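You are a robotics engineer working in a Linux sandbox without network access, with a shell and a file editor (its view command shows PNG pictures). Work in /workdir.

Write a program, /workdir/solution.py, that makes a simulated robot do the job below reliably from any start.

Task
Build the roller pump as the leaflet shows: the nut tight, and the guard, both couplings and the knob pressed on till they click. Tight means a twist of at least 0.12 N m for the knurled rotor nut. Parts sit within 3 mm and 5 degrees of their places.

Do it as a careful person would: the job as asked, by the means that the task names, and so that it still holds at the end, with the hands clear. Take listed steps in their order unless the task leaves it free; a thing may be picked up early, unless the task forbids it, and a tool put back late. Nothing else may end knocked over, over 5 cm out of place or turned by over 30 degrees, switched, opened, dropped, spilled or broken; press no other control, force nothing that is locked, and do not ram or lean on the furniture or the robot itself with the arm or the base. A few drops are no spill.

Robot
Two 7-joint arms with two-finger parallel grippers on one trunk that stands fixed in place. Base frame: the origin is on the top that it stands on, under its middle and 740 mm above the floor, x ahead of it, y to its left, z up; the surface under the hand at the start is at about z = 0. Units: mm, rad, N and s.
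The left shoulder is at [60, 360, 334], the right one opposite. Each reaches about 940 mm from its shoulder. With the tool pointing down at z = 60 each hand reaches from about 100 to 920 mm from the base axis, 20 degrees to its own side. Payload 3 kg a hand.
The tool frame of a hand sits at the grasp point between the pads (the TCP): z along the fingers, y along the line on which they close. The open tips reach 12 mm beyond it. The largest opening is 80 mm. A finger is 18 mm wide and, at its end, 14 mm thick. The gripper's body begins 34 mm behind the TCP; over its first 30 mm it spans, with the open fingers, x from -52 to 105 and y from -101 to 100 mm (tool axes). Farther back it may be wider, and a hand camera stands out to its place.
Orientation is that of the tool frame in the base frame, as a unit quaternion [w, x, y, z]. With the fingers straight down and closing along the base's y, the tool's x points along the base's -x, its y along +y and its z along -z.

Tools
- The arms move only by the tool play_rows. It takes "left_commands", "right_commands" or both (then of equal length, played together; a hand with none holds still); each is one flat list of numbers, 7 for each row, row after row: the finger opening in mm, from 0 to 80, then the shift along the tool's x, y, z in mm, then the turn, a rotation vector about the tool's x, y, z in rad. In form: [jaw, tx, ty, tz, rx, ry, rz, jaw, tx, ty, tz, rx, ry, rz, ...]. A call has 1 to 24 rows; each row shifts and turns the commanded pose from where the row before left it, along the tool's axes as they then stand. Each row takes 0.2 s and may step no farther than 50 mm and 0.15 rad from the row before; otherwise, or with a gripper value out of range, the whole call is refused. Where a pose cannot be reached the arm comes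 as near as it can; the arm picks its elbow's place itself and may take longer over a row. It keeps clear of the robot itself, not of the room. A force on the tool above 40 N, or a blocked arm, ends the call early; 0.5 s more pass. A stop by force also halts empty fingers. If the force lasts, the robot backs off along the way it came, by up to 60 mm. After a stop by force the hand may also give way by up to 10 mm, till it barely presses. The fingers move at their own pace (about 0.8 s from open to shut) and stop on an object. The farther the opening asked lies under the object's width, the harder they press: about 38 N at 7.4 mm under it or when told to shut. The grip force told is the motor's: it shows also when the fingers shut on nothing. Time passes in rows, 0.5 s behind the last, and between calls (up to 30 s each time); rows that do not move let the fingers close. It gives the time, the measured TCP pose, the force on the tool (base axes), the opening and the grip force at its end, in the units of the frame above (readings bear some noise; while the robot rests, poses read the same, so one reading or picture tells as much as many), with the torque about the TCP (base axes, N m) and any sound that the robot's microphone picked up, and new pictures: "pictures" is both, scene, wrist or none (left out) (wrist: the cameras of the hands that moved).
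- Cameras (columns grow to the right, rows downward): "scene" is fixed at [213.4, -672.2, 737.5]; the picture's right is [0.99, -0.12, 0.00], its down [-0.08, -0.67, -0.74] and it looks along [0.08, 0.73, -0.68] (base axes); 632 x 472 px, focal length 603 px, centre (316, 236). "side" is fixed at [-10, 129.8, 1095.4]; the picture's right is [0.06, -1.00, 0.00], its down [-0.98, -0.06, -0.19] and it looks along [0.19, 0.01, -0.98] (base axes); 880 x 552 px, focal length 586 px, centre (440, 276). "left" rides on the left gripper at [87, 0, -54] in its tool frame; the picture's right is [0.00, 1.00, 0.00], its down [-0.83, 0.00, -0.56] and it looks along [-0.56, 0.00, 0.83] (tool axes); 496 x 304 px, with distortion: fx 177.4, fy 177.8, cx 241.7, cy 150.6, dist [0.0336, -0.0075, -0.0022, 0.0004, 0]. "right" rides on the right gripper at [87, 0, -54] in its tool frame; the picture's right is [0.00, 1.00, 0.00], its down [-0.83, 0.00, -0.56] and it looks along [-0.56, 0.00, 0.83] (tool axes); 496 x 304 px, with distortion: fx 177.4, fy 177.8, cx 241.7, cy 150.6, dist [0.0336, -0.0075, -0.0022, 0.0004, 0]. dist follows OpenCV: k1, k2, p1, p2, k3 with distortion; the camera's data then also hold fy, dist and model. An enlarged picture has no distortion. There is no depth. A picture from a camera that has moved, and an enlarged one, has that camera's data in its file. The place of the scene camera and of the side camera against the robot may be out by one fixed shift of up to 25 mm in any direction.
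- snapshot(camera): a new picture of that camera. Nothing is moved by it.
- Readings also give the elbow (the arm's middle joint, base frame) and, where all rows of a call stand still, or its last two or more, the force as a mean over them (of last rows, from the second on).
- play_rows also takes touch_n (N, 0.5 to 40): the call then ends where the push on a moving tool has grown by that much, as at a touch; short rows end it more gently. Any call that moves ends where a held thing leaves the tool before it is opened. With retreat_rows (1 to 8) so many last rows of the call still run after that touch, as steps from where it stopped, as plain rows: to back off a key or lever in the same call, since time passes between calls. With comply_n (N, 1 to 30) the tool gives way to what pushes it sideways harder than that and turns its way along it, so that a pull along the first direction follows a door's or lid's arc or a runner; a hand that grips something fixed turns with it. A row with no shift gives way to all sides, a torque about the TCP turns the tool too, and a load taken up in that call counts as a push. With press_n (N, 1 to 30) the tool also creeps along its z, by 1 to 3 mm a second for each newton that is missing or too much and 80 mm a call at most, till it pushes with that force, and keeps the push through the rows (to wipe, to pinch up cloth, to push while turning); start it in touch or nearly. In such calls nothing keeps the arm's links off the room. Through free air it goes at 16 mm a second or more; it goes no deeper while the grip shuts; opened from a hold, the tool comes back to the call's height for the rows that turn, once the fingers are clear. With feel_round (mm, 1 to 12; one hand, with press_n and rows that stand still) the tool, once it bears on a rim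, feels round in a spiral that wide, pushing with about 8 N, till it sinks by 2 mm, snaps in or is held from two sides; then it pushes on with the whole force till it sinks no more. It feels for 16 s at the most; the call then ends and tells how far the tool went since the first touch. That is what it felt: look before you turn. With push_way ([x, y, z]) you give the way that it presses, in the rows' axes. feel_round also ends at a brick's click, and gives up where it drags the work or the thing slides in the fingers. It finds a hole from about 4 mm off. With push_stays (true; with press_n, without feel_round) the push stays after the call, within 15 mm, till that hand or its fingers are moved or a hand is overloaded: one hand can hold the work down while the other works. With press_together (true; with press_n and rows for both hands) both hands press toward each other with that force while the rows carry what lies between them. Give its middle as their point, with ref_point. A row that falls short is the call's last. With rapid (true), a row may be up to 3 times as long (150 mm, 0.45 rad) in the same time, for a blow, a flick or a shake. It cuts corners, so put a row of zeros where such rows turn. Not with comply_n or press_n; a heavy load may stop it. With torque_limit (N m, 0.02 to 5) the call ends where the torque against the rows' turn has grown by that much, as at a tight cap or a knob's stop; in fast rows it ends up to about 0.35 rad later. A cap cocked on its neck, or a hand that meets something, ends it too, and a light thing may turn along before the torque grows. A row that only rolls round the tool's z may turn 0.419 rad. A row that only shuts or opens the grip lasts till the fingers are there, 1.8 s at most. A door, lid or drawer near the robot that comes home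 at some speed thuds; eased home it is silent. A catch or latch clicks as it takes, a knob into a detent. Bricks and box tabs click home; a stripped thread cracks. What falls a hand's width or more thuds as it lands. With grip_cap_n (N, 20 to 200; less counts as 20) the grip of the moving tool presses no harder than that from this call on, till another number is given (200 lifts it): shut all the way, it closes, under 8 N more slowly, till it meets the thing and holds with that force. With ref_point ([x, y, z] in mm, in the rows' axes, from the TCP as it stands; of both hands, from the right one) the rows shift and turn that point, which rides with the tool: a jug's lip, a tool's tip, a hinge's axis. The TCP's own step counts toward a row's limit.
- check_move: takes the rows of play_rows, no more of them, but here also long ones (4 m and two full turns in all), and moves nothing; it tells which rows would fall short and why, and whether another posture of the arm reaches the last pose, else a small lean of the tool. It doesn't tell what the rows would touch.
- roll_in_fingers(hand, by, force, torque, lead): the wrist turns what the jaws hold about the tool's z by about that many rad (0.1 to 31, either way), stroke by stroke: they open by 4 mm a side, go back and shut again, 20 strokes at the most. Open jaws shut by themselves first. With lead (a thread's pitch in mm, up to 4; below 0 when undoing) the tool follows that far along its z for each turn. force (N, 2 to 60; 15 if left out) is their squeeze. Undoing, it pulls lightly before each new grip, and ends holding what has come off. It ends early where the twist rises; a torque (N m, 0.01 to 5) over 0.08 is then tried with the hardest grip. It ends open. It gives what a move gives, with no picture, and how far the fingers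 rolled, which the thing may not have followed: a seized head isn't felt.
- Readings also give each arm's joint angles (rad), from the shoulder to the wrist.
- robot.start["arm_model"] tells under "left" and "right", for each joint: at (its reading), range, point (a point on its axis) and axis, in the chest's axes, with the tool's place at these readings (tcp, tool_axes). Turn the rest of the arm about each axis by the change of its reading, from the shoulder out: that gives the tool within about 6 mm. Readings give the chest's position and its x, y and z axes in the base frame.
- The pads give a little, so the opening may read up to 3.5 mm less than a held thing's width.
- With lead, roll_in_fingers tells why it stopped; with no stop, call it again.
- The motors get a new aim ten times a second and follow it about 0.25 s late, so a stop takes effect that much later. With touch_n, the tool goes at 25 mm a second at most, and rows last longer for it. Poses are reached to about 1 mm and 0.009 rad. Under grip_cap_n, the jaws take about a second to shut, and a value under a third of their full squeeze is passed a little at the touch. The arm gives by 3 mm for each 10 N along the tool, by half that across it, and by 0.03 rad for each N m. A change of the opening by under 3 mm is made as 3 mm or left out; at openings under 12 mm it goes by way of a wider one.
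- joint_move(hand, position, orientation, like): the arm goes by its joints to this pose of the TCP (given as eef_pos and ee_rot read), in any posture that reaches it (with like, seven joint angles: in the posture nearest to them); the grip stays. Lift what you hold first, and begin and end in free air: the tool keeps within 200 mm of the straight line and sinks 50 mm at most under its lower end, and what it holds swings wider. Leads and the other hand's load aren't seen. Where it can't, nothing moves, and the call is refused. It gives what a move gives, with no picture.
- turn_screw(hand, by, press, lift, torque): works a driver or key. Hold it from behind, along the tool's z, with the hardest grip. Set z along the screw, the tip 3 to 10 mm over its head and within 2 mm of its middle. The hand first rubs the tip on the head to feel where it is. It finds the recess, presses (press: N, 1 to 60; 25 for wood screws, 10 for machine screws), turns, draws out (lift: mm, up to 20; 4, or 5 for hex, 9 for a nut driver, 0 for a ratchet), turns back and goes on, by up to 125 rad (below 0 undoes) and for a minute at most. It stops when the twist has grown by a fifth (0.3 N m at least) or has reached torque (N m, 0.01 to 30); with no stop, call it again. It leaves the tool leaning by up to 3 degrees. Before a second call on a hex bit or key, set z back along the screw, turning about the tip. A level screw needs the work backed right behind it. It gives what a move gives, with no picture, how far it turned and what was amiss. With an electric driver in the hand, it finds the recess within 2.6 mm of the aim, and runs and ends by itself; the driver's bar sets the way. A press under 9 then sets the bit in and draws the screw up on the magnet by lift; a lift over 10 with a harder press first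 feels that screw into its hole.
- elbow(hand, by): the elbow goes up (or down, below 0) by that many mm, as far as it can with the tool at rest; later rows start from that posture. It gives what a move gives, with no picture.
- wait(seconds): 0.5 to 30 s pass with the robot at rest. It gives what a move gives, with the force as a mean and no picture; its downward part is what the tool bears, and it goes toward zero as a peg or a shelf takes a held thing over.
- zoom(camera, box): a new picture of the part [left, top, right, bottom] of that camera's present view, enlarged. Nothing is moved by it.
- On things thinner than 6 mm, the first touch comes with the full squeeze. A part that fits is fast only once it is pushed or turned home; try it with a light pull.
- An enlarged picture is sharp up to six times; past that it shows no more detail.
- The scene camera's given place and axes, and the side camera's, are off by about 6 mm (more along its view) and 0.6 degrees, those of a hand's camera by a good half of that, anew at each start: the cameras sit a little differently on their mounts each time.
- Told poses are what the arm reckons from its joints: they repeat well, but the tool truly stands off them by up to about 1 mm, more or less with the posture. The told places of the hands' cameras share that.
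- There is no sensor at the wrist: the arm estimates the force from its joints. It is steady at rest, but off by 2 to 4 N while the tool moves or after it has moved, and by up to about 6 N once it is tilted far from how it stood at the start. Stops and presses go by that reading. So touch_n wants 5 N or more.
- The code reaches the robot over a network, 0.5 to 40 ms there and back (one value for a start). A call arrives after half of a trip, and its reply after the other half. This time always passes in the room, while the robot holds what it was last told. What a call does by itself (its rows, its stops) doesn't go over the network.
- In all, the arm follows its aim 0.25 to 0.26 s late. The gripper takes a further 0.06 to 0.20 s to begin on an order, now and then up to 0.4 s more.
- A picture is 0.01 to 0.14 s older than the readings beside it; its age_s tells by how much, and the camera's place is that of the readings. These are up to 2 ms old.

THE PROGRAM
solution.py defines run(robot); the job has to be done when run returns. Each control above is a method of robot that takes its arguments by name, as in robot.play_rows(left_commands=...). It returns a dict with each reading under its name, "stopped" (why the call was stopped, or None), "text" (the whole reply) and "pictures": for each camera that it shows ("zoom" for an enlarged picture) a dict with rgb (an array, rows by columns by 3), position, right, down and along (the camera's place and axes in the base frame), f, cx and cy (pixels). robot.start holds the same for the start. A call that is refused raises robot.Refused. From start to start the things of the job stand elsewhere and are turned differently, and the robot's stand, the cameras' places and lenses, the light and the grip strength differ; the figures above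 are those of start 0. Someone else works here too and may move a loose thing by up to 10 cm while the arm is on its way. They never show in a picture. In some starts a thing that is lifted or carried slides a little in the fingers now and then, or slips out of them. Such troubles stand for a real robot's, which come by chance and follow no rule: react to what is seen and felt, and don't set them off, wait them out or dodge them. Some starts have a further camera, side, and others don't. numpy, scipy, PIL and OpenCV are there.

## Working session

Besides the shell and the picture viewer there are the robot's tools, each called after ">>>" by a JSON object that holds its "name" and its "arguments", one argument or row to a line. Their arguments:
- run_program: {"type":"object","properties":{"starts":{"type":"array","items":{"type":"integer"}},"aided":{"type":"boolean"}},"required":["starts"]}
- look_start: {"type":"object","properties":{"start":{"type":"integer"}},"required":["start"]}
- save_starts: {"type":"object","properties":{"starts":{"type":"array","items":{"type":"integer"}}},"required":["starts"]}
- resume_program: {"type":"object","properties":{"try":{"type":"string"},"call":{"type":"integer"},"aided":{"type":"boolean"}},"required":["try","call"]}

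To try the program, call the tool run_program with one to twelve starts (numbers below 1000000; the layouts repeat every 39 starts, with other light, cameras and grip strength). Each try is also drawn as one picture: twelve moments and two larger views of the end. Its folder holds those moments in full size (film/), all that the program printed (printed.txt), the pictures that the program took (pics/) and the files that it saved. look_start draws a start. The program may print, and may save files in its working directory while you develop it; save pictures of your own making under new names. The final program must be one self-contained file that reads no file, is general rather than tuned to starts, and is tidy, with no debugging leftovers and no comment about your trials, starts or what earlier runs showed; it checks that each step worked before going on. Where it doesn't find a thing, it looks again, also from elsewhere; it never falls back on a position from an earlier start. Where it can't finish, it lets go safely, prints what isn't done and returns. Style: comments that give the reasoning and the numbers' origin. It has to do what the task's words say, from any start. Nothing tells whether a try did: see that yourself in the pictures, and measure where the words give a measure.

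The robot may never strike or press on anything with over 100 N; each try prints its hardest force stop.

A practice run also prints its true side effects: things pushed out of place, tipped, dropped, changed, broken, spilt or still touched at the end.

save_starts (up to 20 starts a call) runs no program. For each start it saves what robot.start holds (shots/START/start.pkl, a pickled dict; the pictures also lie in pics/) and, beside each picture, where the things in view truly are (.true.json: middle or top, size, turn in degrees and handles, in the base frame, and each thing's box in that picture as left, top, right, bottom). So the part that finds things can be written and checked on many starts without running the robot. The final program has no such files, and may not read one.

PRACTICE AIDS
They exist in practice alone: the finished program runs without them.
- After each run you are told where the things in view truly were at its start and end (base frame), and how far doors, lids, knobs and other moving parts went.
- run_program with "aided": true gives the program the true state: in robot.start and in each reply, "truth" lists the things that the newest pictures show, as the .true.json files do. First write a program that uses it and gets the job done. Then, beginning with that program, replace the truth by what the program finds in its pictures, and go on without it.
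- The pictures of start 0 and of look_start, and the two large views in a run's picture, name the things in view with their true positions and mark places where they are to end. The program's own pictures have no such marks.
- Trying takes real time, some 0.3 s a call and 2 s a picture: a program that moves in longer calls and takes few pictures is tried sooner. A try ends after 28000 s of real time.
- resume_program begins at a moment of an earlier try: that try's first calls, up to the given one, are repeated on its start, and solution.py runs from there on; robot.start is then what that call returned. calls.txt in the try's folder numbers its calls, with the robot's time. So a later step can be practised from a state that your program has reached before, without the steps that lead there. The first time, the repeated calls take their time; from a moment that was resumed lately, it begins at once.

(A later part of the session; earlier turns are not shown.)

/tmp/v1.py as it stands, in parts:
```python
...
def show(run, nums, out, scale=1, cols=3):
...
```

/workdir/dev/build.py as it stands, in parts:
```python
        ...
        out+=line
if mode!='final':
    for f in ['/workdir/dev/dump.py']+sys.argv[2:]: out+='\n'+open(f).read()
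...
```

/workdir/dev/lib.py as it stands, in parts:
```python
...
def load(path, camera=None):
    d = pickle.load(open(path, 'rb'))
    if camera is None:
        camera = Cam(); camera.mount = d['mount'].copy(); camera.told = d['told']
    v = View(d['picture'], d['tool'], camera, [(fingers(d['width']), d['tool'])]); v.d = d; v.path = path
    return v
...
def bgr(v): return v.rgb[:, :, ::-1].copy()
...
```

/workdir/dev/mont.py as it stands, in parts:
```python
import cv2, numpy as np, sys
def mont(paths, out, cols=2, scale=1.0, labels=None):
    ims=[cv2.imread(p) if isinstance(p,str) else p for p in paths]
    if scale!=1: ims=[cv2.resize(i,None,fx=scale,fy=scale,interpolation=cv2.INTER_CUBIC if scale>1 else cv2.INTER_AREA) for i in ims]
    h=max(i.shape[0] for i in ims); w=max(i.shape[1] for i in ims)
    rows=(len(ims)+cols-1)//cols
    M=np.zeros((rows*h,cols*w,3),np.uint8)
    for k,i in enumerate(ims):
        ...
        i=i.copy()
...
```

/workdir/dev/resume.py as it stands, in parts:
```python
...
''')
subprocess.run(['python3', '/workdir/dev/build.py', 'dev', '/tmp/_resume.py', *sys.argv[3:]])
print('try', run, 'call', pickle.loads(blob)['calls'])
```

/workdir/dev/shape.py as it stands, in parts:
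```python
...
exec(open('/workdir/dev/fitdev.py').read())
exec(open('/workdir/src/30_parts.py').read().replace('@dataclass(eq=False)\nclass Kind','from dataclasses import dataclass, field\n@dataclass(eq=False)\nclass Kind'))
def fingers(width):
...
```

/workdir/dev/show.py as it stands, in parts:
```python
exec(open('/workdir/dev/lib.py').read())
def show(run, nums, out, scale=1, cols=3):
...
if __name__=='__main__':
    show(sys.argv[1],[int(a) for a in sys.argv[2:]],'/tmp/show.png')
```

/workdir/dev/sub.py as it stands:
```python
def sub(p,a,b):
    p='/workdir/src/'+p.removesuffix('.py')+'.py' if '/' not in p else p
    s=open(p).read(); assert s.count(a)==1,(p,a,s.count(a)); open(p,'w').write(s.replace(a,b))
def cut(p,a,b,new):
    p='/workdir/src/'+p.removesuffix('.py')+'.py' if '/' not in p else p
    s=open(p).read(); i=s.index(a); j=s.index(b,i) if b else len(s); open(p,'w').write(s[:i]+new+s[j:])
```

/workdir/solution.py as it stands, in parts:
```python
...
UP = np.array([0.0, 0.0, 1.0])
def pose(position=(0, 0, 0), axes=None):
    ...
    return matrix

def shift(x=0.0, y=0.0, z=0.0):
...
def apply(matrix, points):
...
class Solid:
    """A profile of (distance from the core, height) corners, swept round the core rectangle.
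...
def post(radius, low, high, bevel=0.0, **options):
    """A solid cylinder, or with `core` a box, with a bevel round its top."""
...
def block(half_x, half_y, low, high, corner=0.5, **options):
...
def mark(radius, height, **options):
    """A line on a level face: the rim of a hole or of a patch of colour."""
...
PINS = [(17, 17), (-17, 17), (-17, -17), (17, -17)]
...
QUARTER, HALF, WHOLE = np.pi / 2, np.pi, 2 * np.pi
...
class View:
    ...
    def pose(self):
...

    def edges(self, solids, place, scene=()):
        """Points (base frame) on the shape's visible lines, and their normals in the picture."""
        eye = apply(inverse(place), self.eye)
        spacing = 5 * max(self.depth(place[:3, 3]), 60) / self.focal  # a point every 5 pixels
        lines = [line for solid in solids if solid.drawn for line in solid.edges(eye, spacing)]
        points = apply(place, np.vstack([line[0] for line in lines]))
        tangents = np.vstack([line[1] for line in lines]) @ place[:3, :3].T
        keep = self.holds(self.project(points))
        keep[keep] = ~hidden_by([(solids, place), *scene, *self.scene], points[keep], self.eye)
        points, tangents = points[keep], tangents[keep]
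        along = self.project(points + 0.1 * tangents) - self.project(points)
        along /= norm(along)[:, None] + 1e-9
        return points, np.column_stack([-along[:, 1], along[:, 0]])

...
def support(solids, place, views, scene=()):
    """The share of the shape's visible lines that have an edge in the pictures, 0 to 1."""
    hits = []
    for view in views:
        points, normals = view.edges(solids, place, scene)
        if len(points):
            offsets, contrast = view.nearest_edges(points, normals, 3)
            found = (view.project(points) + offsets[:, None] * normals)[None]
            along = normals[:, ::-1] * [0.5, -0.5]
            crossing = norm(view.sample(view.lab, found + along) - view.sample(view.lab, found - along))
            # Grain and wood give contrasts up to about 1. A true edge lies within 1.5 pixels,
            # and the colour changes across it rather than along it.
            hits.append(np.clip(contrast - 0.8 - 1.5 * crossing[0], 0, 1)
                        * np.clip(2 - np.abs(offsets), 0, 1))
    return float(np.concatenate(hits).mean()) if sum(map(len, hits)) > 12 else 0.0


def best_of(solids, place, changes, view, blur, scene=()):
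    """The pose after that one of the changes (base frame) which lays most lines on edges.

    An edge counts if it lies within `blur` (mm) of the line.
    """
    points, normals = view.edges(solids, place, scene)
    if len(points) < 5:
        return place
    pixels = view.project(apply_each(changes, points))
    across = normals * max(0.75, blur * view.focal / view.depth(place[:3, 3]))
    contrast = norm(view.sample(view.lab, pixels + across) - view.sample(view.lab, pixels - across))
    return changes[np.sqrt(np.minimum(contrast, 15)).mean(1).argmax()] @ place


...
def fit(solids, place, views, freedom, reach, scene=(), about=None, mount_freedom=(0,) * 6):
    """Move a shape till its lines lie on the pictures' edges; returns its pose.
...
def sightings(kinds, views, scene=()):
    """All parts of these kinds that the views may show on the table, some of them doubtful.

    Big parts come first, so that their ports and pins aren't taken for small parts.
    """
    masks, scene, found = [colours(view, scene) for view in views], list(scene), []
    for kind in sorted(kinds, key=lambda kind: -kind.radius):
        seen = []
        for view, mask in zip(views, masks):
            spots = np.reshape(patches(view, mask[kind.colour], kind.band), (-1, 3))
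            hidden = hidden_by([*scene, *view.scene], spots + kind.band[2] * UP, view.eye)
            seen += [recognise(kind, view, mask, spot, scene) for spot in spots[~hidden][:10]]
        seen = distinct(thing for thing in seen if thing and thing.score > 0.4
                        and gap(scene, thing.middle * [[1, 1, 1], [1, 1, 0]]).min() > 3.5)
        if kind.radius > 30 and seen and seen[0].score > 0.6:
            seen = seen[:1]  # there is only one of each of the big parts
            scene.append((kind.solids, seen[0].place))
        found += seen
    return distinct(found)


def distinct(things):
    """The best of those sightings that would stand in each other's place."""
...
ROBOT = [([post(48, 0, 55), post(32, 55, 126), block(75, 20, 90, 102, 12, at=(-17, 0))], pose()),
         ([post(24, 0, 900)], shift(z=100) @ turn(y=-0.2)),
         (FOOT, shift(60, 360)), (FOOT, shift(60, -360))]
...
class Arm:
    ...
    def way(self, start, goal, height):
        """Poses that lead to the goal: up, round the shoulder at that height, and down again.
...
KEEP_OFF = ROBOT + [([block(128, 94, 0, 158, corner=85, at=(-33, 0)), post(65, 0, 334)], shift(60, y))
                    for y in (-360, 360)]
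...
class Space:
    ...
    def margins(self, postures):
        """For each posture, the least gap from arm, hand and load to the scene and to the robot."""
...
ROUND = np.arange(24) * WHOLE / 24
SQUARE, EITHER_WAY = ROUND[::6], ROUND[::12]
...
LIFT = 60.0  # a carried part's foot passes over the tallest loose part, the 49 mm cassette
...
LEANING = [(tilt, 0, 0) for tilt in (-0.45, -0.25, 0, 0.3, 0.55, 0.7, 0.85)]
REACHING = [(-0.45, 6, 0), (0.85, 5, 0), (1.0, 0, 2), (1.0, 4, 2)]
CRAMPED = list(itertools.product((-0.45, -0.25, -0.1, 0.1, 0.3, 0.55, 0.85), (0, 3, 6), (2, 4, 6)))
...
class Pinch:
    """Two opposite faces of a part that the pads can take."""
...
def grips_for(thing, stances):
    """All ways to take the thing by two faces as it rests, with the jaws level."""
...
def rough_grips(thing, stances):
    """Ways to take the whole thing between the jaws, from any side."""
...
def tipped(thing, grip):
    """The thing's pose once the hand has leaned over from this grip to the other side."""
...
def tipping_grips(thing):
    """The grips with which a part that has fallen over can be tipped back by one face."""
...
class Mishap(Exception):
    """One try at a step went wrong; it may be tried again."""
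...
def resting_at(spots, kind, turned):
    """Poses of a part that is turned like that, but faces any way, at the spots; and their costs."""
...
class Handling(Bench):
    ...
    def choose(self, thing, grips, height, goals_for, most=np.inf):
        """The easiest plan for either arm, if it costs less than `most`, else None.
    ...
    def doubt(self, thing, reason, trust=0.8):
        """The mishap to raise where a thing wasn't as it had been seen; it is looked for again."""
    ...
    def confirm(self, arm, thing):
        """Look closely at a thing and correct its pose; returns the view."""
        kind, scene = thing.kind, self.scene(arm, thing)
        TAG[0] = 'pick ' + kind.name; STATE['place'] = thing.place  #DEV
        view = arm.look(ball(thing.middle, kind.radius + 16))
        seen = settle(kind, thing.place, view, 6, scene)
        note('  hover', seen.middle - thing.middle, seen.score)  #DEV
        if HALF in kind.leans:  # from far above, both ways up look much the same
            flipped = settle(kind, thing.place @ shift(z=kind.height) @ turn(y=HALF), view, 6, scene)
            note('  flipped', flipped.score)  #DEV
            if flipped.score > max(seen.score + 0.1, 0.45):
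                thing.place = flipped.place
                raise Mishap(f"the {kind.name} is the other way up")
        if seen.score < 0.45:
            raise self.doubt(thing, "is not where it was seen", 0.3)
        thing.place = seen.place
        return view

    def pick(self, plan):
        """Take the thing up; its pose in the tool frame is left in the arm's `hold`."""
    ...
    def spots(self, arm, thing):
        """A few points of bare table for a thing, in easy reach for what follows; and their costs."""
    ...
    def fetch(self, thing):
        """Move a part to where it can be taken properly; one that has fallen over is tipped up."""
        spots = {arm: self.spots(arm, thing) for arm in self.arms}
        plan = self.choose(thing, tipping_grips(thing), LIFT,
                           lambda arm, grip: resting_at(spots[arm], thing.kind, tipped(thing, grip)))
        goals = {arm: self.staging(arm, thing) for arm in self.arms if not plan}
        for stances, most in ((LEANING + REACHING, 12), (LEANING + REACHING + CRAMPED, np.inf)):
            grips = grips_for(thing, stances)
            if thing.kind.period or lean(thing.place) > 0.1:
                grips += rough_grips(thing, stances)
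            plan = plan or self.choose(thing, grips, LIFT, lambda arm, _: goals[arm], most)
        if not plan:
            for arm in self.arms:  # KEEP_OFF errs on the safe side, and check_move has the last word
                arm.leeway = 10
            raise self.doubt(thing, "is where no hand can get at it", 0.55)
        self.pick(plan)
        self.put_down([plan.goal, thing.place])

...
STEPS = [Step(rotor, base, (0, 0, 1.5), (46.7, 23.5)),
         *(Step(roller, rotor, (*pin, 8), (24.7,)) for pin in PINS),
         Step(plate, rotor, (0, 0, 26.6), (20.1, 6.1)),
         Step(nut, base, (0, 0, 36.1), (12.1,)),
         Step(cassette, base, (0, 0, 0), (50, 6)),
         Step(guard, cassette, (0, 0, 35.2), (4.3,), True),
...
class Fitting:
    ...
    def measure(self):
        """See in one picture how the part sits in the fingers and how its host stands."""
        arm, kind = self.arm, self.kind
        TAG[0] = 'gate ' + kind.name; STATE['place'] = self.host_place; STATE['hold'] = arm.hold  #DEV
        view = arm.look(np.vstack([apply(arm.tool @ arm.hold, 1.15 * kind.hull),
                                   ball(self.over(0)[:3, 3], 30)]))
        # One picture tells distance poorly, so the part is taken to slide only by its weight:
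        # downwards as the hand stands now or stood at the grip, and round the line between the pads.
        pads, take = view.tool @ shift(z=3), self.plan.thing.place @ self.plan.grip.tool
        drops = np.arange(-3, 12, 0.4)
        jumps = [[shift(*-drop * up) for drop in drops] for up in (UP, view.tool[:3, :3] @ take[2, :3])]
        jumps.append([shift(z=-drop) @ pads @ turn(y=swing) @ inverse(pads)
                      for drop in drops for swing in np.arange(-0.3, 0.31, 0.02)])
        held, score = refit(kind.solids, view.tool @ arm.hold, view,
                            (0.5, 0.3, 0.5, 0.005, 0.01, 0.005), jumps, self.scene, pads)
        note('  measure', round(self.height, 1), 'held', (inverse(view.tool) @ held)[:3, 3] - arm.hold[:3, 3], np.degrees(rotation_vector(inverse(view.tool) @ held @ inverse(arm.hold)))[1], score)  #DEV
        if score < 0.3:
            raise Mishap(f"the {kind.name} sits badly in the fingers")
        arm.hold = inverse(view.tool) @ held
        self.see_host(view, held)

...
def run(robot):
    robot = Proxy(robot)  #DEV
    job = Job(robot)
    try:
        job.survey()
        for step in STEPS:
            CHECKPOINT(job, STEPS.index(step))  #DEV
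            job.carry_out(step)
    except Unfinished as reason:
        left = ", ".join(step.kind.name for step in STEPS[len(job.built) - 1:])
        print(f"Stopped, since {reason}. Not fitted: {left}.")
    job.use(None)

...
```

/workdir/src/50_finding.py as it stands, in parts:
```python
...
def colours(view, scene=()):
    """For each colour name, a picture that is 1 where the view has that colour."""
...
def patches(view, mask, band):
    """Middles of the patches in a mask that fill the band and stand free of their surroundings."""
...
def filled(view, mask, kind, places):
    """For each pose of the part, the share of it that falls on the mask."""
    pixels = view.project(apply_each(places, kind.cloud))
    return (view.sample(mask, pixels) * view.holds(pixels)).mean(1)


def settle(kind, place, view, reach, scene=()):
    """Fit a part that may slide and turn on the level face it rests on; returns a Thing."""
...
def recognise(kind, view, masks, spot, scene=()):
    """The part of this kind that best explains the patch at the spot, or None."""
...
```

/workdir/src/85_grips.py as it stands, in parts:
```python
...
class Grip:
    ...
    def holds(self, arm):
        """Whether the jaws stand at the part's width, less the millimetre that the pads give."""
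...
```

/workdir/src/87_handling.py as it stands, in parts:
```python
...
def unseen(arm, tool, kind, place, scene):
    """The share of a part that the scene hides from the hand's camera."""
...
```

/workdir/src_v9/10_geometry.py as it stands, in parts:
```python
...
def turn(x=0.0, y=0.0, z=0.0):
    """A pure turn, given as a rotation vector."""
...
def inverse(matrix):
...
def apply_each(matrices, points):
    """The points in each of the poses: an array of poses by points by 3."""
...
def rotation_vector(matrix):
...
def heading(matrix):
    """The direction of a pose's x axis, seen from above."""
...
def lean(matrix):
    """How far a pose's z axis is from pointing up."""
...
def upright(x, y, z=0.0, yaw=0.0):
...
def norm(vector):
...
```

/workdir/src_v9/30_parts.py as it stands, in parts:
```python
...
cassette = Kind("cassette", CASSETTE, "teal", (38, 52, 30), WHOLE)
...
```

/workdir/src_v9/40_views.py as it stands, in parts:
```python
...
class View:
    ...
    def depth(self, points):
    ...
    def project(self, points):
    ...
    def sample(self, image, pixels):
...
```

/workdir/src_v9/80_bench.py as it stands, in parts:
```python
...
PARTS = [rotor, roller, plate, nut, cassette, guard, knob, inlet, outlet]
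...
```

```bash
cd /workdir; grep -v "play_rows \[[^]]*\]$" runs/053_start8/log.txt | grep -v "^\[[0-9]*s v[0-9]*\]    \(go\|swing\)" | sed -n 1,95p | cut -c1-210
```

```text
[3s v0] nut
[3s v0]   plan none 0
[3s v0]   plan none 0
[4s v0]   plan none 0
[5s v0]   plan none 0
[5s v0]   MISHAP the nut is where no hand can get at it
[7s v0] nut
[46s v10] loose nut12,257:1.00 gua202,-532:0.99 kno41,-228:0.95 out306,70L:0.73 inl322,-388L:0.58 kno325,636L:0.56 nut329,-245L:0.56 kno236,-209:0.55 nut338,492U:0.53 nut158,634L:0.51 nut326,-168L:0.51 kno170,5
[46s v10]   plan none 0
[48s v10]   plan right 9.79 10.58 [ 329.14 -244.82   11.95] [360.39 123.01  12.34] 15.23 3.30 0.30
[61s v11]   hover [2.82 8.62 0.  ] 0.25
[61s v11]   flipped 0.21
[61s v11]   MISHAP the nut is not where it was seen
[63s v11] nut
[99s v21] loose nut12,257:1.00 gua202,-532:0.97 kno41,-228:0.95 cas305,-205:0.73 out306,71L:0.70 nut157,633L:0.64 inl322,-388L:0.60 nut181,428:0.58 nut337,492U:0.49
[100s v21]   plan left 5.04 13.74 [156.75 633.41  11.95] [421.27 418.44   3.48] 24 0.45 0.83
[115s v22]   hover [-2.34  4.78  0.  ] 0.16
[116s v22]   flipped 0.25
[116s v22]   MISHAP the nut is not where it was seen
[117s v22]     #347 play_rows [134.0, 631.0, 133.3] left hand out of reach, approached as far as the arm can: row 5 (row 5: joint 4 at its end (1 is at the shoulder); short by 10.0 mm and 0.0 rad)
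[117s v22] nut
[119s v22]    hop off [ 0.09  0.06 -0.07  0.01 -0.05 -0.07  0.04]
[120s v22]    hop off [ 0.09  0.03 -0.07  0.01 -0.03 -0.04  0.03]
[150s v32] loose gua202,-532:0.99 nut12,257:0.98 kno41,-228:0.95 out306,70L:0.71 kno325,636L:0.57 cas305,-205:0.56 inl322,-388L:0.55 kno326,-244L:0.54 nut338,492U:0.51 kno170,539L:0.51 inl242,-177:0.48 nut158,6
[150s v32]   plan none 0
[150s v32]   plan none 0
[152s v32]   plan none 42
[154s v32]   plan left 11.43 19.10 [ 12.48 257.12   7.  ] [400.   240.     0.23] 24 4.00 1.00
[182s v33]   hover [-1.31 -0.85  0.  ] 0.73
[182s v33]   flipped 0.37
[188s v34]   down [-0.01  0.05 -0.09] [0.73, 0.79] [-0.03  0.42 -1.05]
[189s v34]   gripped 22.70 [ 0.63  0.56  0.69  2.87 -0.31  0.88  0.46]
[209s v34] nut
[211s v34]    hop off [-0.1  -0.    0.1  -0.    0.01 -0.   -0.01]
[244s v44] loose nut401,240:1.00 gua202,-532:0.97 kno41,-228:0.92 out306,70L:0.71 nut338,492U:0.59 inl322,-388L:0.56 cas305,-205:0.56 nut331,-235L:0.52 kno-0,-67U:0.51 inl242,-177:0.49 kno174,540L:0.47 nut181,4
[245s v44]   plan left 5.52 6.03 [400.76 240.19   7.  ] [175.26 -77.9   82.33] 24 1.50 0.00
[267s v45]   hover [-0.63  0.19  0.  ] 0.82
[267s v45]   flipped 0.44
[271s v46]   down [-0.05 -0.06  0.06] [0.77, 0.73] [ 0.27 -0.23 -0.5 ]
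[272s v46]   gripped 22.60 [ 0.33  0.33  0.01  2.79  0.    0.03 -0.71]
[283s v47]   measure 30.30 held [-0.01 -0.05  0.12] 0.06 0.64
[283s v47]   host [-0.01 -0.09  0.04] 0.01 0.01 0.87
[286s v48]   measure 18.50 held [-0.05 -0.05  0.05] -0.00 0.66
[286s v48]   host [-0.07  0.13 -0.03] -0.00 0.01 0.82
[289s v48]   passed 12.10 [-0.49  0.12  7.16] [-0.7 -1.2  0.4]
[363s v48]     #450 roll_in_fingers [175.4, -78.2, 99.5] fingers rolled: 18.675 | strokes: 7
[363s v48]   rolled [ 0.24  0.63 -1.34] 36.00 [0.21, 0.04, 0.17]
[424s v48]     #452 roll_in_fingers [175.2, -77.9, 100.8] fingers rolled: 15.708 | strokes: 6
[424s v48]   rolled [-0.07  0.38 -0.04] 35.80 [0.16, 0.18, 0.2]
[453s v48]     #454 roll_in_fingers [174.9, -78.2, 101.9] fingers rolled: 3.211 | strokes: 4 | stopped: the twist at the wrist rose to the torque asked for
[453s v48]   rolled [ 0.58 -0.99  1.07] 35.90 [0.28, 0.08, 0.0]
[457s v49]   check [-0.07 -0.01  0.05] 0.04 0.81 True
[457s v49] cassette
[457s v49]   plan left 1.87 1.87 [ 305.38 -204.7    24.4 ] [175.28 -77.89  46.23] 52 0.00 0.00
[465s v50]   hover [-0.71  0.34  0.  ] 0.49
[469s v51]   down [ 0.24 -0.19  0.07] [0.47, 0.41] [ 0.26 -0.   -0.2 ]
[470s v51]   gripped 0.00 [ 0.8   0.75  0.28  1.81 -0.34  0.62  1.28]
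[471s v51]   MISHAP the cassette was not between the fingers
[472s v51] cassette
[504s v61] loose gua202,-532:1.00 kno41,-228:0.94 out306,70L:0.71 inl322,-388L:0.57 cas305,-205:0.56 kno170,539L:0.49 inl243,-177:0.48 kno311,-236L:0.41 out237,-209:0.40
[504s v61]   plan left 6.71 6.71 [ 305.48 -204.69   24.4 ] [175.28 -77.89  46.23] 52 0.00 0.00
[526s v62]   hover [-1.2   0.95  0.  ] 0.49
[530s v63]   down [-0.01 -0.03  0.37] [0.47, 0.39] [ 0.44 -0.19 -0.1 ]
[531s v63]   gripped 0.00 [ 1.06  0.73  0.02  1.83 -0.03  0.59  1.06]
[532s v63]   MISHAP the cassette was not between the fingers
[533s v63] cassette
[568s v73] loose gua202,-531:0.99 kno41,-228:0.94 out306,70L:0.71 inl322,-388L:0.57 cas305,-205:0.55 kno170,540L:0.47 inl242,-177:0.46 out237,-209:0.46 kno4,-63L:0.42 out338,497L:0.42 kno181,427:0.42
[569s v73]   plan left 8.00 8.00 [ 305.28 -204.55   24.4 ] [175.28 -77.89  46.23] 6 3.00 0.00
[580s v73]    hop off [ 0.08 -0.   -0.07 -0.   -0.03  0.    0.03]
[593s v74]   hover [-0.45  0.01  0.  ] 0.59
[598s v75]   down [-0.07 -0.05 -0.24] [0.59, 0.57] [-0.17 -0.09 -0.3 ]
[599s v75]   gripped 5.30 [ 1.08  0.58  0.04  2.1  -0.05  0.46  1.1 ]
[606s v76]   measure 68.10 held [-0.25 -0.04  0.04] -0.32 0.60
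[606s v76]   host [-0.06  0.06 -0.01] -0.00 -0.00 0.58
[609s v77]   measure 56.30 held [-0.15 -0.01  0.01] -0.17 0.62
[609s v77]   host [-0.   -0.04 -0.01] 0.01 0.00 0.51
[612s v77]   passed 50 [ 0.33  0.45 45.01] [ 0.1 -1.2  0.2]
[616s v78]   measure 11.40 held [0.05 0.03 0.1 ] 0.10 0.58
[616s v78]   host [-0.03  0.04 -0.01] -0.00 0.00 0.00
[621s v78]   passed 6 [-0.47 -0.32  0.71] [ 0.2 -0.4 -1.5]
[632s v78]   pressed [ 0.94  0.01 -0.4 ] [-3.3  1.1  2.7]
[636s v79]   check [ 0.05  0.05 -0.69] 0.04 0.59 True
[636s v79] guard
[638s v79]   plan none 72
[638s v79]   plan none 0
[645s v79]   plan right 7.63 8.35 [ 202.05 -531.42   11.7 ] [360.   180.     0.39] 36 0.70 0.70
[659s v80]   hover [-0.16 -0.58  0.  ] 0.98
[663s v81]   down [0.03 0.07 0.28] [0.96, 0.9] [ 0.  -0.2  0.1]
[665s v81]   gripped 34.70 [-1.52  0.37  0.63  2.74 -0.56  0.89  0.21]
[692s v81] guard
[731s v91] loose kno41,-228:0.97 gua360,181:0.86 out306,70L:0.71 inl322,-388L:0.57 kno182,439L:0.57 kno-0,-67U:0.51 kno170,539L:0.47
[736s v91]   plan left 4.69 6.09 [359.95 181.18  11.7 ] [175.26 -77.9   81.43] 36 0.00 0.00
[757s v92]   hover [-0.31 -0.17  0.  ] 1.00
[761s v93]   down [-0.04 -0.06 -0.06] [1.0, 0.94] [ 0.05 -0.23  0.3 ]
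[762s v93]   gripped 34.90 [ 0.53  0.3   0.01  2.82 -0.01  0.02 -0.76]
```

```bash
cd /workdir && export OMP_NUM_THREADS=1 && cat > /tmp/t48.py <<'EOF'
exec(open('/workdir/dev/lib.py').read())
ims=[]
truthp=upright(305,-204.5,0,np.radians(171))
for n in [*range(12,22),50,74]:
    v=load(f'/workdir/runs/053_start8/v{n:03d}.pkl')
    if not v.holds(v.project(np.array([[305,-204,30.]])))[0] or n in(12,17): continue
    m=colours(v)
    sp=patches(v,m['teal'],cassette.band)
    out=[]
    for s in sp[:3]:
        t=recognise(cassette,v,m,s); 
        if t: out.append((t.place[:2,3].round(),round(np.degrees(heading(t.place))),round(t.score,2)))
    tr=settle(cassette,truthp,v,4)
    print(n,v.d['side'],out,'true',round(tr.score,2),'filled',filled(v,m['teal'],cassette,[truthp,truthp@turn(z=np.pi)]))
    im=bgr(v); p=v.project(np.array([290,-204,20.])).astype(int)
    r=int(110*v.focal/v.depth(np.array([290,-204,20.]))); crop=lambda im:cv2.resize(cv2.getRectSubPix(im,(2*r,2*r),(float(p[0]),float(p[1]))),(300,300))
    ims+=[crop(im),crop(np.uint8(np.dstack([m['teal']]*3)*255))]
cv2.imwrite('/tmp/show.png',np.vstack([np.hstack(ims[0::2]),np.hstack(ims[1::2])]))
st=pickle.load(open('/workdir/runs/041_start8/state06.pkl','rb')); print([(n,np.degrees(heading(p)).round(),round(s,2)) for n,p,s in st['loose'] if n=='cassette'])
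EOF
python3 /tmp/t48.py; grep -h -o "cas[0-9-]*,[0-9-]*:[0-9.]*" runs/04[89]*/log.txt runs/05[01]*/log.txt | cut -d: -f2 | sort | tr '\n' ' '
```

```text
20 right [(array([ 305., -205.]), -10, np.float64(0.55)), (array([ 272., -292.]), 75, np.float64(0.12))] true 0.88 filled [0.39 0.46]
21 right [(array([ 305., -205.]), -63, np.float64(0.46)), (array([514.,  -4.]), 172, np.float64(0.2))] true 0.88 filled [0.35 0.42]
50 left [(array([ 304., -204.]), -17, np.float64(0.47)), (array([525.,  27.]), 67, np.float64(0.15)), (array([ 275., -289.]), 63, np.float64(0.08))] true 0.81 filled [0.25 0.41]
74 left [(array([ 305., -205.]), 171, np.float64(0.83)), (array([524.,   6.]), -171, np.float64(0.23)), (array([476., -38.]), 62, np.float64(0.18))] true 0.83 filled [0.7  0.64]
[('cassette', np.float64(34.0), np.float64(0.5))]
0.81 0.81 0.86 0.86 0.86 0.86 0.87 0.87 0.87 0.87 0.87 0.87 0.87 0.87 0.87 0.87 0.87 0.87 0.87 0.87 0.87 0.88 0.88 0.88 0.88 0.88 0.88 0.88 0.88 0.88 0.88 0.88 0.88 0.88 0.88 0.88 0.88 0.88 0.88 0.88 0.88 0.88 0.89 0.89 0.89 0.89 0.89 0.89 0.89 0.89 0.89 0.89 0.89 0.89 0.89 0.89 0.89 0.90 0.90 0.90 0.90 0.90 0.90 0.90 0.90 0.90 0.90 0.90 0.90 0.90 0.90 0.90 0.90 0.90 0.90 0.90 0.90 0.91 0.91 0.91 0.91 0.91 0.91 0.91 0.91 0.91 0.91 0.91 0.92 0.92 0.92 0.92 0.92 0.92 0.92 0.92 0.92 0.92 0.92 0.92 0.92 0.92 0.92 0.92 0.92 0.92 0.92 0.92 0.93 0.93 0.93 0.93 0.93 0.93 
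```

View /tmp/show.png

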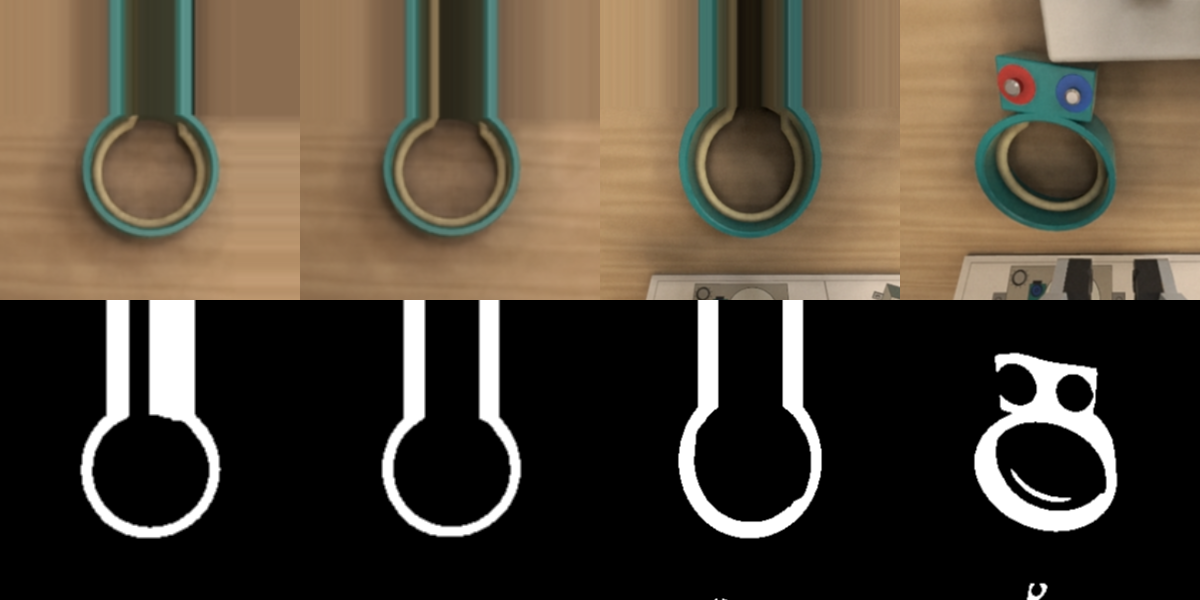

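```bash
cd /workdir && export OMP_NUM_THREADS=1 && cat > /tmp/e3.py <<'EOF'
exec(open('/workdir/dev/sub.py').read())
sub('50_finding', '''    """For each pose of the part, the share of it that falls on the mask."""
    pixels = view.project(apply_each(places, kind.cloud))
    return (view.sample(mask, pixels) * view.holds(pixels)).mean(1)''', '''    """For each pose of the part, the share of it that falls on the mask, or may do so unseen."""
    pixels = view.project(apply_each(places, kind.cloud))
    return np.where(view.holds(pixels), view.sample(mask, pixels), 0.35).mean(1)''')
EOF
python3 /tmp/e3.py; python3 /tmp/t48.py; cat > /tmp/t49.py <<'EOF'
exec(open('/workdir/dev/lib.py').read())
kinds={k.name:k for k in PARTS}
for run in sys.argv[1:]:
  for d in sorted(glob.glob(f'/workdir/runs/{run}*')):
    nums=[int(m) for m in re.findall(r'v(\d+)\]   hover',open(d+'/log.txt').read())]; out=[]; t0=time.time()
    for n in nums:
        v=load(f'{d}/v{n:03d}.pkl'); kind=kinds[v.d['tag'][5:]]
        seen=settle(kind,v.d['place'],v,6)
        o=recognise(kind,v,colours(v),seen.middle*[1,1,0])
        ch=o and norm(rotation_vector(inverse(seen.place)@o.place))
        fl=o and abs(lean(o.place)-lean(seen.place))>0.5
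        out.append(f'{kind.name[:3]}{seen.score*100:.0f}/{o.score*100 if o else 0:.0f}'+('F' if fl else '')+(f'!v{n}' if o and o.score>max(seen.score+0.1,0.45) else ''))
    print(d[-11:],f'{time.time()-t0:.0f}s',*out,flush=True)
EOF
timeout 400 python3 /tmp/t49.py 053 051 050
```

```text
20 right [(array([ 305., -205.]), 115, np.float64(0.68)), (array([ 262., -277.]), 115, np.float64(0.11))] true 0.88 filled [0.6  0.49]
21 right [(array([ 305., -205.]), 162, np.float64(0.73)), (array([514.,  -4.]), 172, np.float64(0.2))] true 0.88 filled [0.57 0.46]
50 left [(array([ 304., -204.]), -141, np.float64(0.6)), (array([525.,  27.]), 67, np.float64(0.15)), (array([ 272., -282.]), 114, np.float64(0.08))] true 0.81 filled [0.46 0.44]
74 left [(array([ 305., -205.]), 171, np.float64(0.83)), (array([524.,   6.]), -171, np.float64(0.23)), (array([476., -39.]), 56, np.float64(0.21))] true 0.83 filled [0.7  0.64]
[('cassette', np.float64(34.0), np.float64(0.5))]
/053_start8 2s nut39/0 nut16/13 nut73/73 nut82/82 cas49/60!v50 cas48/57 cas59/83!v74 gua98/98 gua100/100 kno83/84 kno80/80 out89/89 out0/0 out14/30 out7/27F out0/0 out14/25F out0/0 out7/27F
051_start54 3s rot87/87 rot36/84F!v35 rot78/78 rol87/87 rol78/78 rol86/86 rol86/86 pla100/100 pla100/99 nut74/74 cas82/79 gua95/95 kno86/86 out79/80 out83/82 inl83/83 inl86/86
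051_start58 2s rot70/70 rol80/80 rol81/81 rol77/77 rol86/86 rol76/76 pla100/100 pla100/100 nut72/72 cas78/75 gua92/92 kno84/85 out82/82 inl69/69 inl76/76
050_start41 2s rot85/86 rol82/82 rol83/83 rol83/83 rol81/81 pla100/100 nut68/68 cas76/73 gua94/94 kno84/84 kno83/83 out78/77 inl87/87 inl83/83 inl87/87 inl84/68
050_start43 2s rot81/81 rol85/85 rol78/78 rol74/74 rol78/78 rol80/80 pla99/99 nut61/61 cas85/85 gua95/92 kno83/83 out81/81 out80/80 inl80/79 inl79/78
050_start44 2s rot83/83 rol89/90 rol81/81 rol80/80 rol83/83 rol78/78 pla99/99 nut72/72 cas89/90 gua99/95 kno77/77 kno84/84 out94/95 out83/83 inl87/88 inl78/79 inl80/64
050_start54 3s rot91/90 rot75/76 rol87/87 rol80/80 rol86/86 rol80/80 pla100/100 pla100/100 nut73/73 cas81/78 gua96/96 kno84/84 out81/82 out83/84 inl86/86 inl84/84
050_start58 2s rot71/71 rol84/84 rol81/81 rol86/86 rol82/82 rol82/82 rol84/84 rol19/38F rol25/25 rol0/0 rol17/6F rol4/0 rol26/21 rol13/22 rol16/19 rol18/28 rol16/0 rol17/0 rol13/0 rol25/25 rol19/28F rol3/13 rol0/0
050_start62 2s rot79/79 rot79/79 rol83/83 rol92/92 rol86/86 rol86/86 pla100/100 nut81/81 cas85/85 gua99/99 gua100/99 kno85/85 out76/75 out91/91 inl88/91 inl88/88 inl85/68
050_start70 2s rot84/84 rol79/79 rol74/74 rol72/72 rol71/71 rol84/84 pla99/99 nut63/63 cas86/86 gua98/98 kno85/86 out85/84 out85/85 inl79/79 inl75/75
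050_start71 2s rot78/78 rol78/78 rol80/80 rol78/78 rol83/83 pla99/98 nut66/66 cas81/81 gua97/93 kno86/86 out79/80 out80/80 inl76/76 inl78/79
050_start72 2s rot80/80 rol84/84 rol82/82 rol85/85 rol82/82 rol85/85 rol81/81 pla100/100 nut80/80 cas80/78 gua95/95 kno83/83 out84/84 out79/78 inl76/75 inl83/66
050_start73 2s rot84/84 rol80/80 rol83/84 rol86/86 rol85/85 rol89/89 rol87/87 pla100/100 nut73/73 cas91/91 gua100/95 kno86/86 out90/88 out92/91 inl84/84 inl82/82
050_start75 2s rot81/81 rol82/82 rol81/81 rol78/77 rol91/91 pla99/99 nut82/82 cas82/80 gua94/94 kno85/85 out87/87 inl81/81
050_start85 2s rot76/76 rol82/82 rol76/76 rol75/75 rol81/81 rol82/82 pla100/100 nut71/71 cas72/71 gua95/95 kno84/85 out80/80 inl91/91 inl0/0 inl83/82
```

```bash
cd /workdir && export OMP_NUM_THREADS=1 && cat > /tmp/e4.py <<'EOF'
exec(open('/workdir/dev/sub.py').read())
cut('87_handling', "        if HALF in kind.leans:", "        if seen.score < 0.45:", '''        # From afar it may have seemed the other way up, or turned another way.
        other = recognise(kind, view, colours(view, scene), seen.middle * [1, 1, 0], scene)
        if other and other.score > max(seen.score + 0.05, 0.45):
            thing.place = other.place
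            raise Mishap(f"the {kind.name} does not lie as it seemed to")
''')
cut('87_handling', "        for stances, most in ((LEANING", "        self.pick(plan)\n        self.put_down", '''        # In the last resort, plans may cut into KEEP_OFF: check_move has the last word on them.
        for stances, most, leeway in (([], 12, 0), (CRAMPED, np.inf, 0), (CRAMPED, np.inf, 10)):
            if not plan:
                for arm in self.arms:
                    arm.leeway = leeway
                grips = grips_for(thing, LEANING + REACHING + stances)
                if thing.kind.period or lean(thing.place) > 0.1:
                    grips += rough_grips(thing, LEANING + REACHING + stances)
                plan = self.choose(thing, grips, LIFT, lambda arm, _: goals[arm], most)
        if not plan:
            raise self.doubt(thing, "is where no hand can get at it", 0.55)
''')
EOF
python3 /tmp/e4.py && python3 dev/build.py final && python3 - <<'EOF'
for i,l in enumerate(open('/workdir/solution.py'),1):
    if len(l)>101: print(i,l,end='')
EOF
python3 -m pyflakes solution.py; python3 -m pycodestyle --max-line-length=100 solution.py 2>&1 | grep -v E501 | head -20
```

```text
unused: ['belief', 'best', 'facing', 'farthest', 'line', 'seen_in', 'strain', 'taking']
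long lines: [296, 438, 549, 605, 822, 1000, 1009, 1098, 1173, 1192, 1391, 1396, 1397, 1464, 1581, 1730, 1764, 1779, 1832, 1886, 1889, 1904, 1906] lines 2088
296             Solid([(0, 14), (2.95, 14), (2.95, 18), (4, 18), (2.95, 23), (4, 23), (2.8, 29), (0, 29)],
438             crossing = norm(view.sample(view.lab, found + along) - view.sample(view.lab, found - along))
549     masks["grey"] = masks["dark"] | (np.abs(hue - 115) < 35) & (strength > 0.065) & (strength < 0.42)
605             thing.score *= 0.7 + 0.3 * view.holds(view.project(apply(thing.place, kind.cloud))).mean()
822         self.tool = pose(reply[f"{self.side}_eef_pos"], Rotation.from_quat([x, y, z, w]).as_matrix())
1000                   + [(x, y, 10.5, 1) for x in (-7.5, 7.5) for y in (1.5, 7, 12.5)]  # the tip's edges
1009 KEEP_OFF = ROBOT + [([block(128, 94, 0, 158, corner=85, at=(-33, 0)), post(65, 0, 334)], shift(60, y))
1098         things get tight, and with the roll of upper arm and forearm, which puts things out of reach.
1173             """How far the arm gets from a towards b. Near the ends it makes do with their margins."""
1192                 while len(corners) > 1:  # cut corners, in hops so short that joint_move goes straight
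1391         wanted = [kind for kind in PARTS if fitted.count(kind) < (len(PINS) if kind is roller else 1)]
1396             wood |= seen & (view.sample(colours(view, scene)["not wood"], view.project(self.floor)) == 0)
1397         self.bare = 10 * cv2.distanceTransform(np.pad(np.uint8(wood), 1), cv2.DIST_L2, 5)[1:-1, 1:-1]
1464                *(Pinch(6, (29, 39), EITHER_WAY + QUARTER + a, 45 * np.array([np.cos(a), np.sin(a)]), 3)
1581     """Poses of a part that is turned like that, but faces any way, at the spots; and their costs."""
1730         """A few points of bare table for a thing, in easy reach for what follows; and their costs."""
1764         """Set the carried part down at the first of the poses that is in reach, else where it is."""
1779                            lambda arm, grip: resting_at(spots[arm], thing.kind, tipped(thing, grip)))
1832 FIRM = 31.0  # N: a push fit takes up to 30, and the next millimetre still stays under the stop at 40
1886         # downwards as the hand stands now or stood at the grip, and round the line between the pads.
1889         jumps = [[shift(*-drop * up) for drop in drops] for up in (UP, view.tool[:3, :3] @ take[2, :3])]
1904             starts += [self.host_place @ turn(z=yaw - self.askew) for yaw in (-0.1, -0.05, 0, 0.05, 0.1)]
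1906         self.host_place = max((fit(host.solids, start, [view], freedom, 1.5, scene) for start in starts),
python3.13: No module named pycodestyle
python3.13: No module named pyflakes
```

```bash
cd /workdir && export OMP_NUM_THREADS=1 && cat > /tmp/e5.py <<'EOF'
exec(open('/workdir/dev/sub.py').read())
sub('30_parts', '''            Solid([(0, 14), (2.95, 14), (2.95, 18), (4, 18), (2.95, 23), (4, 23), (2.8, 29), (0, 29)],
                  lines=(6,)), mark(1.7, 29)]''', '''            Solid([(0, 14), (2.95, 14), (2.95, 18), (4, 18), (2.95, 23), (4, 23), (2.8, 29),
                   (0, 29)], lines=(6,)), mark(1.7, 29)]''')
sub('40_views', '''            crossing = norm(view.sample(view.lab, found + along) - view.sample(view.lab, found - along))
''', '''            crossing = view.contrast(found, along)[0]
''')
sub('40_views', '1.5 * crossing[0], 0, 1)\n                        * np.clip', '1.5 * crossing, 0, 1)\n                        * np.clip')
sub('40_views', '''    contrast = norm(view.sample(view.lab, pixels + across) - view.sample(view.lab, pixels - across))
    return changes[np.sqrt(np.minimum(contrast, 15)).mean(1).argmax()] @ place''', '''    return changes[np.sqrt(np.minimum(view.contrast(pixels, across), 15)).mean(1).argmax()] @ place''')
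sub('40_views', '''    def edges(self, solids, place, scene=()):''', '''    def contrast(self, pixels, step):
        """How much the colour differs a step to either side of the pixels."""
        return norm(self.sample(self.lab, pixels + step) - self.sample(self.lab, pixels - step))

    def edges(self, solids, place, scene=()):''')
sub('50_finding', '''    masks["grey"] = masks["dark"] | (np.abs(hue - 115) < 35) & (strength > 0.065) & (strength < 0.42)
''', '''    bluish = (np.abs(hue - 115) < 35) & (strength > 0.065) & (strength < 0.42)
    masks["grey"] = masks["dark"] | bluish
''')
sub('50_finding', '''            thing.score *= 0.7 + 0.3 * view.holds(view.project(apply(thing.place, kind.cloud))).mean()
''', '''            in_view = view.holds(view.project(apply(thing.place, kind.cloud)))
            thing.score *= 0.7 + 0.3 * in_view.mean()
''')
sub('50_finding', '''        seen = distinct(thing for thing in seen if thing and thing.score > 0.4
''', '''        # What would stand inside or on top of something known is a detail of that, such as a bolt.
        seen = distinct(thing for thing in seen if thing and thing.score > 0.4
''')
sub('60_arm', '''        self.tool = pose(reply[f"{self.side}_eef_pos"], Rotation.from_quat([x, y, z, w]).as_matrix())
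''', '''        axes = Rotation.from_quat([x, y, z, w]).as_matrix()
        self.tool = pose(reply[f"{self.side}_eef_pos"], axes)
''')
sub('70_planning', '''(1.5, 7, 12.5)]  # the tip's edges''', '''(1.5, 7, 12.5)]  # sharp edges''')
sub('70_planning', '''KEEP_OFF = ROBOT + [([block(128, 94, 0, 158, corner=85, at=(-33, 0)), post(65, 0, 334)], shift(60, y))
                    for y in (-360, 360)]''', '''KEEP_OFF = ROBOT + [([block(128, 94, 0, 158, corner=85, at=(-33, 0)), post(65, 0, 334)],
                     shift(60, y)) for y in (-360, 360)]''')
sub('70_planning', '''        things get tight, and with the roll of upper arm and forearm, which puts things out of reach.''', '''        things get tight, and with the roll of upper arm and forearm, which costs reach.''')
sub('70_planning', '''"""How far the arm gets from a towards b. Near the ends it makes do with their margins."""''', '''"""How far the arm gets from a towards b. Near the ends, their margins will do."""''')
sub('70_planning', '''                while len(corners) > 1:  # cut corners, in hops so short that joint_move goes straight
''', '''                while len(corners) > 1:  # cut corners; over short hops, joint_move goes straight
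''')
sub('80_bench', '''        wanted = [kind for kind in PARTS if fitted.count(kind) < (len(PINS) if kind is roller else 1)]
''', '''        wanted = [kind for kind in PARTS if fitted.count(kind) < (4 if kind is roller else 1)]
''')
sub('80_bench', '''            wood |= seen & (view.sample(colours(view, scene)["not wood"], view.project(self.floor)) == 0)
        self.bare = 10 * cv2.distanceTransform(np.pad(np.uint8(wood), 1), cv2.DIST_L2, 5)[1:-1, 1:-1]
''', '''            covered = view.sample(colours(view, scene)["not wood"], view.project(self.floor))
            wood |= seen & (covered == 0)
        cells = cv2.distanceTransform(np.pad(np.uint8(wood), 1), cv2.DIST_L2, 5)
        self.bare = 10 * cells[1:-1, 1:-1]
''')
sub('85_grips', '''               *(Pinch(6, (29, 39), EITHER_WAY + QUARTER + a, 45 * np.array([np.cos(a), np.sin(a)]), 3)
                 for a in ROUND[4:21:2])],''', '''               *(Pinch(6, (29, 39), EITHER_WAY + QUARTER + yaw, 45 * turn(z=yaw)[:2, 0], 3)
                 for yaw in ROUND[4:21:2])],''')
sub('87_handling', '''"""Poses of a part that is turned like that, but faces any way, at the spots; and their costs."""''', '''"""Poses at the spots, facing any way, of a part that is tipped like that; and their costs."""''')
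sub('87_handling', '''"""A few points of bare table for a thing, in easy reach for what follows; and their costs."""''', '''"""A few points of bare table for a thing, in easy reach for what follows; with costs."""''')
sub('87_handling', '''"""Set the carried part down at the first of the poses that is in reach, else where it is."""''', '''"""Set the carried part down at the first of the poses in reach, else where it is."""''')
sub('87_handling', '''        plan = self.choose(thing, tipping_grips(thing), LIFT,
                           lambda arm, grip: resting_at(spots[arm], thing.kind, tipped(thing, grip)))
''', '''        plan = self.choose(
            thing, tipping_grips(thing), LIFT,
            lambda arm, grip: resting_at(spots[arm], thing.kind, tipped(thing, grip)))
''')
sub('90_fitting', '''FIRM = 31.0  # N: a push fit takes up to 30, and the next millimetre still stays under the stop at 40''', '''FIRM = 31.0  # N: a push fit takes up to 30, and the next millimetre stays under the stop at 40''')
sub('90_fitting', '''        # downwards as the hand stands now or stood at the grip, and round the line between the pads.
''', '''        # down as the hand stands now or stood at the grip, and round the line between the pads.
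''')
sub('90_fitting', '''        drops = np.arange(-3, 12, 0.4)
        jumps = [[shift(*-drop * up) for drop in drops] for up in (UP, view.tool[:3, :3] @ take[2, :3])]
''', '''        drops, ups = np.arange(-3, 12, 0.4), (UP, view.tool[:3, :3] @ take[2, :3])
        jumps = [[shift(*-drop * up) for drop in drops] for up in ups]
''')
sub('90_fitting', '''            starts += [self.host_place @ turn(z=yaw - self.askew) for yaw in (-0.1, -0.05, 0, 0.05, 0.1)]
''', '''            starts += [self.host_place @ turn(z=0.05 * k - self.askew) for k in range(-2, 3)]
''')
sub('90_fitting', '''        self.host_place = max((fit(host.solids, start, [view], freedom, 1.5, scene) for start in starts),
                              key=lambda seen: support(host.solids, seen, [view], scene))
''', '''        places = [fit(host.solids, start, [view], freedom, 1.5, scene) for start in starts]
        self.host_place = max(places, key=lambda seen: support(host.solids, seen, [view], scene))
''')
sub('95_job', '''    except Unfinished as reason:
        left = ", ".join(step.kind.name for step in STEPS[len(job.built) - 1:])
        print(f"Stopped, since {reason}. Not fitted: {left}.")
''', '''    except (Unfinished, robot.Refused) as reason:
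        left = ", ".join(step.kind.name for step in STEPS[len(job.built) - 1:])
        print(f"Stopped: {reason}. Not fitted: {left}.")
''')
sub('/workdir/dev/build.py', "if mode!='final':", "out=re.sub(r'\\n+(# -{20,}\\n#[^-])', r'\\n\\n\\n\\1', re.sub(r'\\n{4,}', '\\n\\n\\n', out))\nif mode!='final':")
EOF
python3 /tmp/e5.py && python3 dev/build.py final && grep -n -B3 -A4 "^# ------" solution.py | sed -n 1,50p
```

```text
unused: ['belief', 'best', 'facing', 'farthest', 'line', 'seen_in', 'strain', 'taking']
long lines: [] lines 2100
12-from scipy.spatial.transform import Rotation
13-
14-
15:# ---------------------------------------------------------------------------------------------
16-# Poses: 4 x 4 matrices, lengths in mm
17:# ---------------------------------------------------------------------------------------------
18-
19-UP = np.array([0.0, 0.0, 1.0])
20-
21-
--
99-    return np.dstack([x, y, np.full(x.shape, float(height))])
100-
101-
102:# ---------------------------------------------------------------------------------------------
103-# Shapes: every solid is a profile swept round a point (a turned part) or round a rectangle
104:# ---------------------------------------------------------------------------------------------
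105-
106-SKIN = 0.7  # how far under its surface the points lie that stand for a solid
107-
108-
--
258-    return nearest
259-
260-
261:# ---------------------------------------------------------------------------------------------
262-# The pump. Sizes are the parts' own, in mm; each frame lies in the middle of the part's foot.
263:# ---------------------------------------------------------------------------------------------
264-
265-PINS = [(17, 17), (-17, 17), (-17, -17), (17, -17)]
266-PORTS = {"inlet coupling": (61.2, -15.5), "outlet coupling": (61.2, 15.5)}
267-KNOB_SHAFT = (94.0, -36.0)
--
352-outlet = Kind("outlet coupling", COUPLING, "red", (0, 10, 9), 0, (QUARTER, 0))
353-
354-
355:# ---------------------------------------------------------------------------------------------
356-# Pictures, and fitting a shape's edges to them
357:# ---------------------------------------------------------------------------------------------
358-
359-class View:
360-    """An enlarged (so undistorted) picture of a hand camera, with the tool's pose at the time."""
361-
--
518-    return place
519-
520-
521:# ---------------------------------------------------------------------------------------------
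522-# Finding things: patches of colour say where to look, the outline says what is there
523:# ---------------------------------------------------------------------------------------------
```

```bash
cd /workdir && export OMP_NUM_THREADS=1 && python3 dev/build.py dev && python3 dev/mock.py 0 | tail -1 && rm -rf src_v10 && cp -r src src_v10
(nohup nice -n 19 python3 dev/kin.py 19 15 23 7 34 4 2 5 10 13 16 17 21 22 24 25 26 27 28 29 31 32 33 36 20 35 > /tmp/kin_v10.txt 2>&1 &)
```

```text
mock ok 15
```

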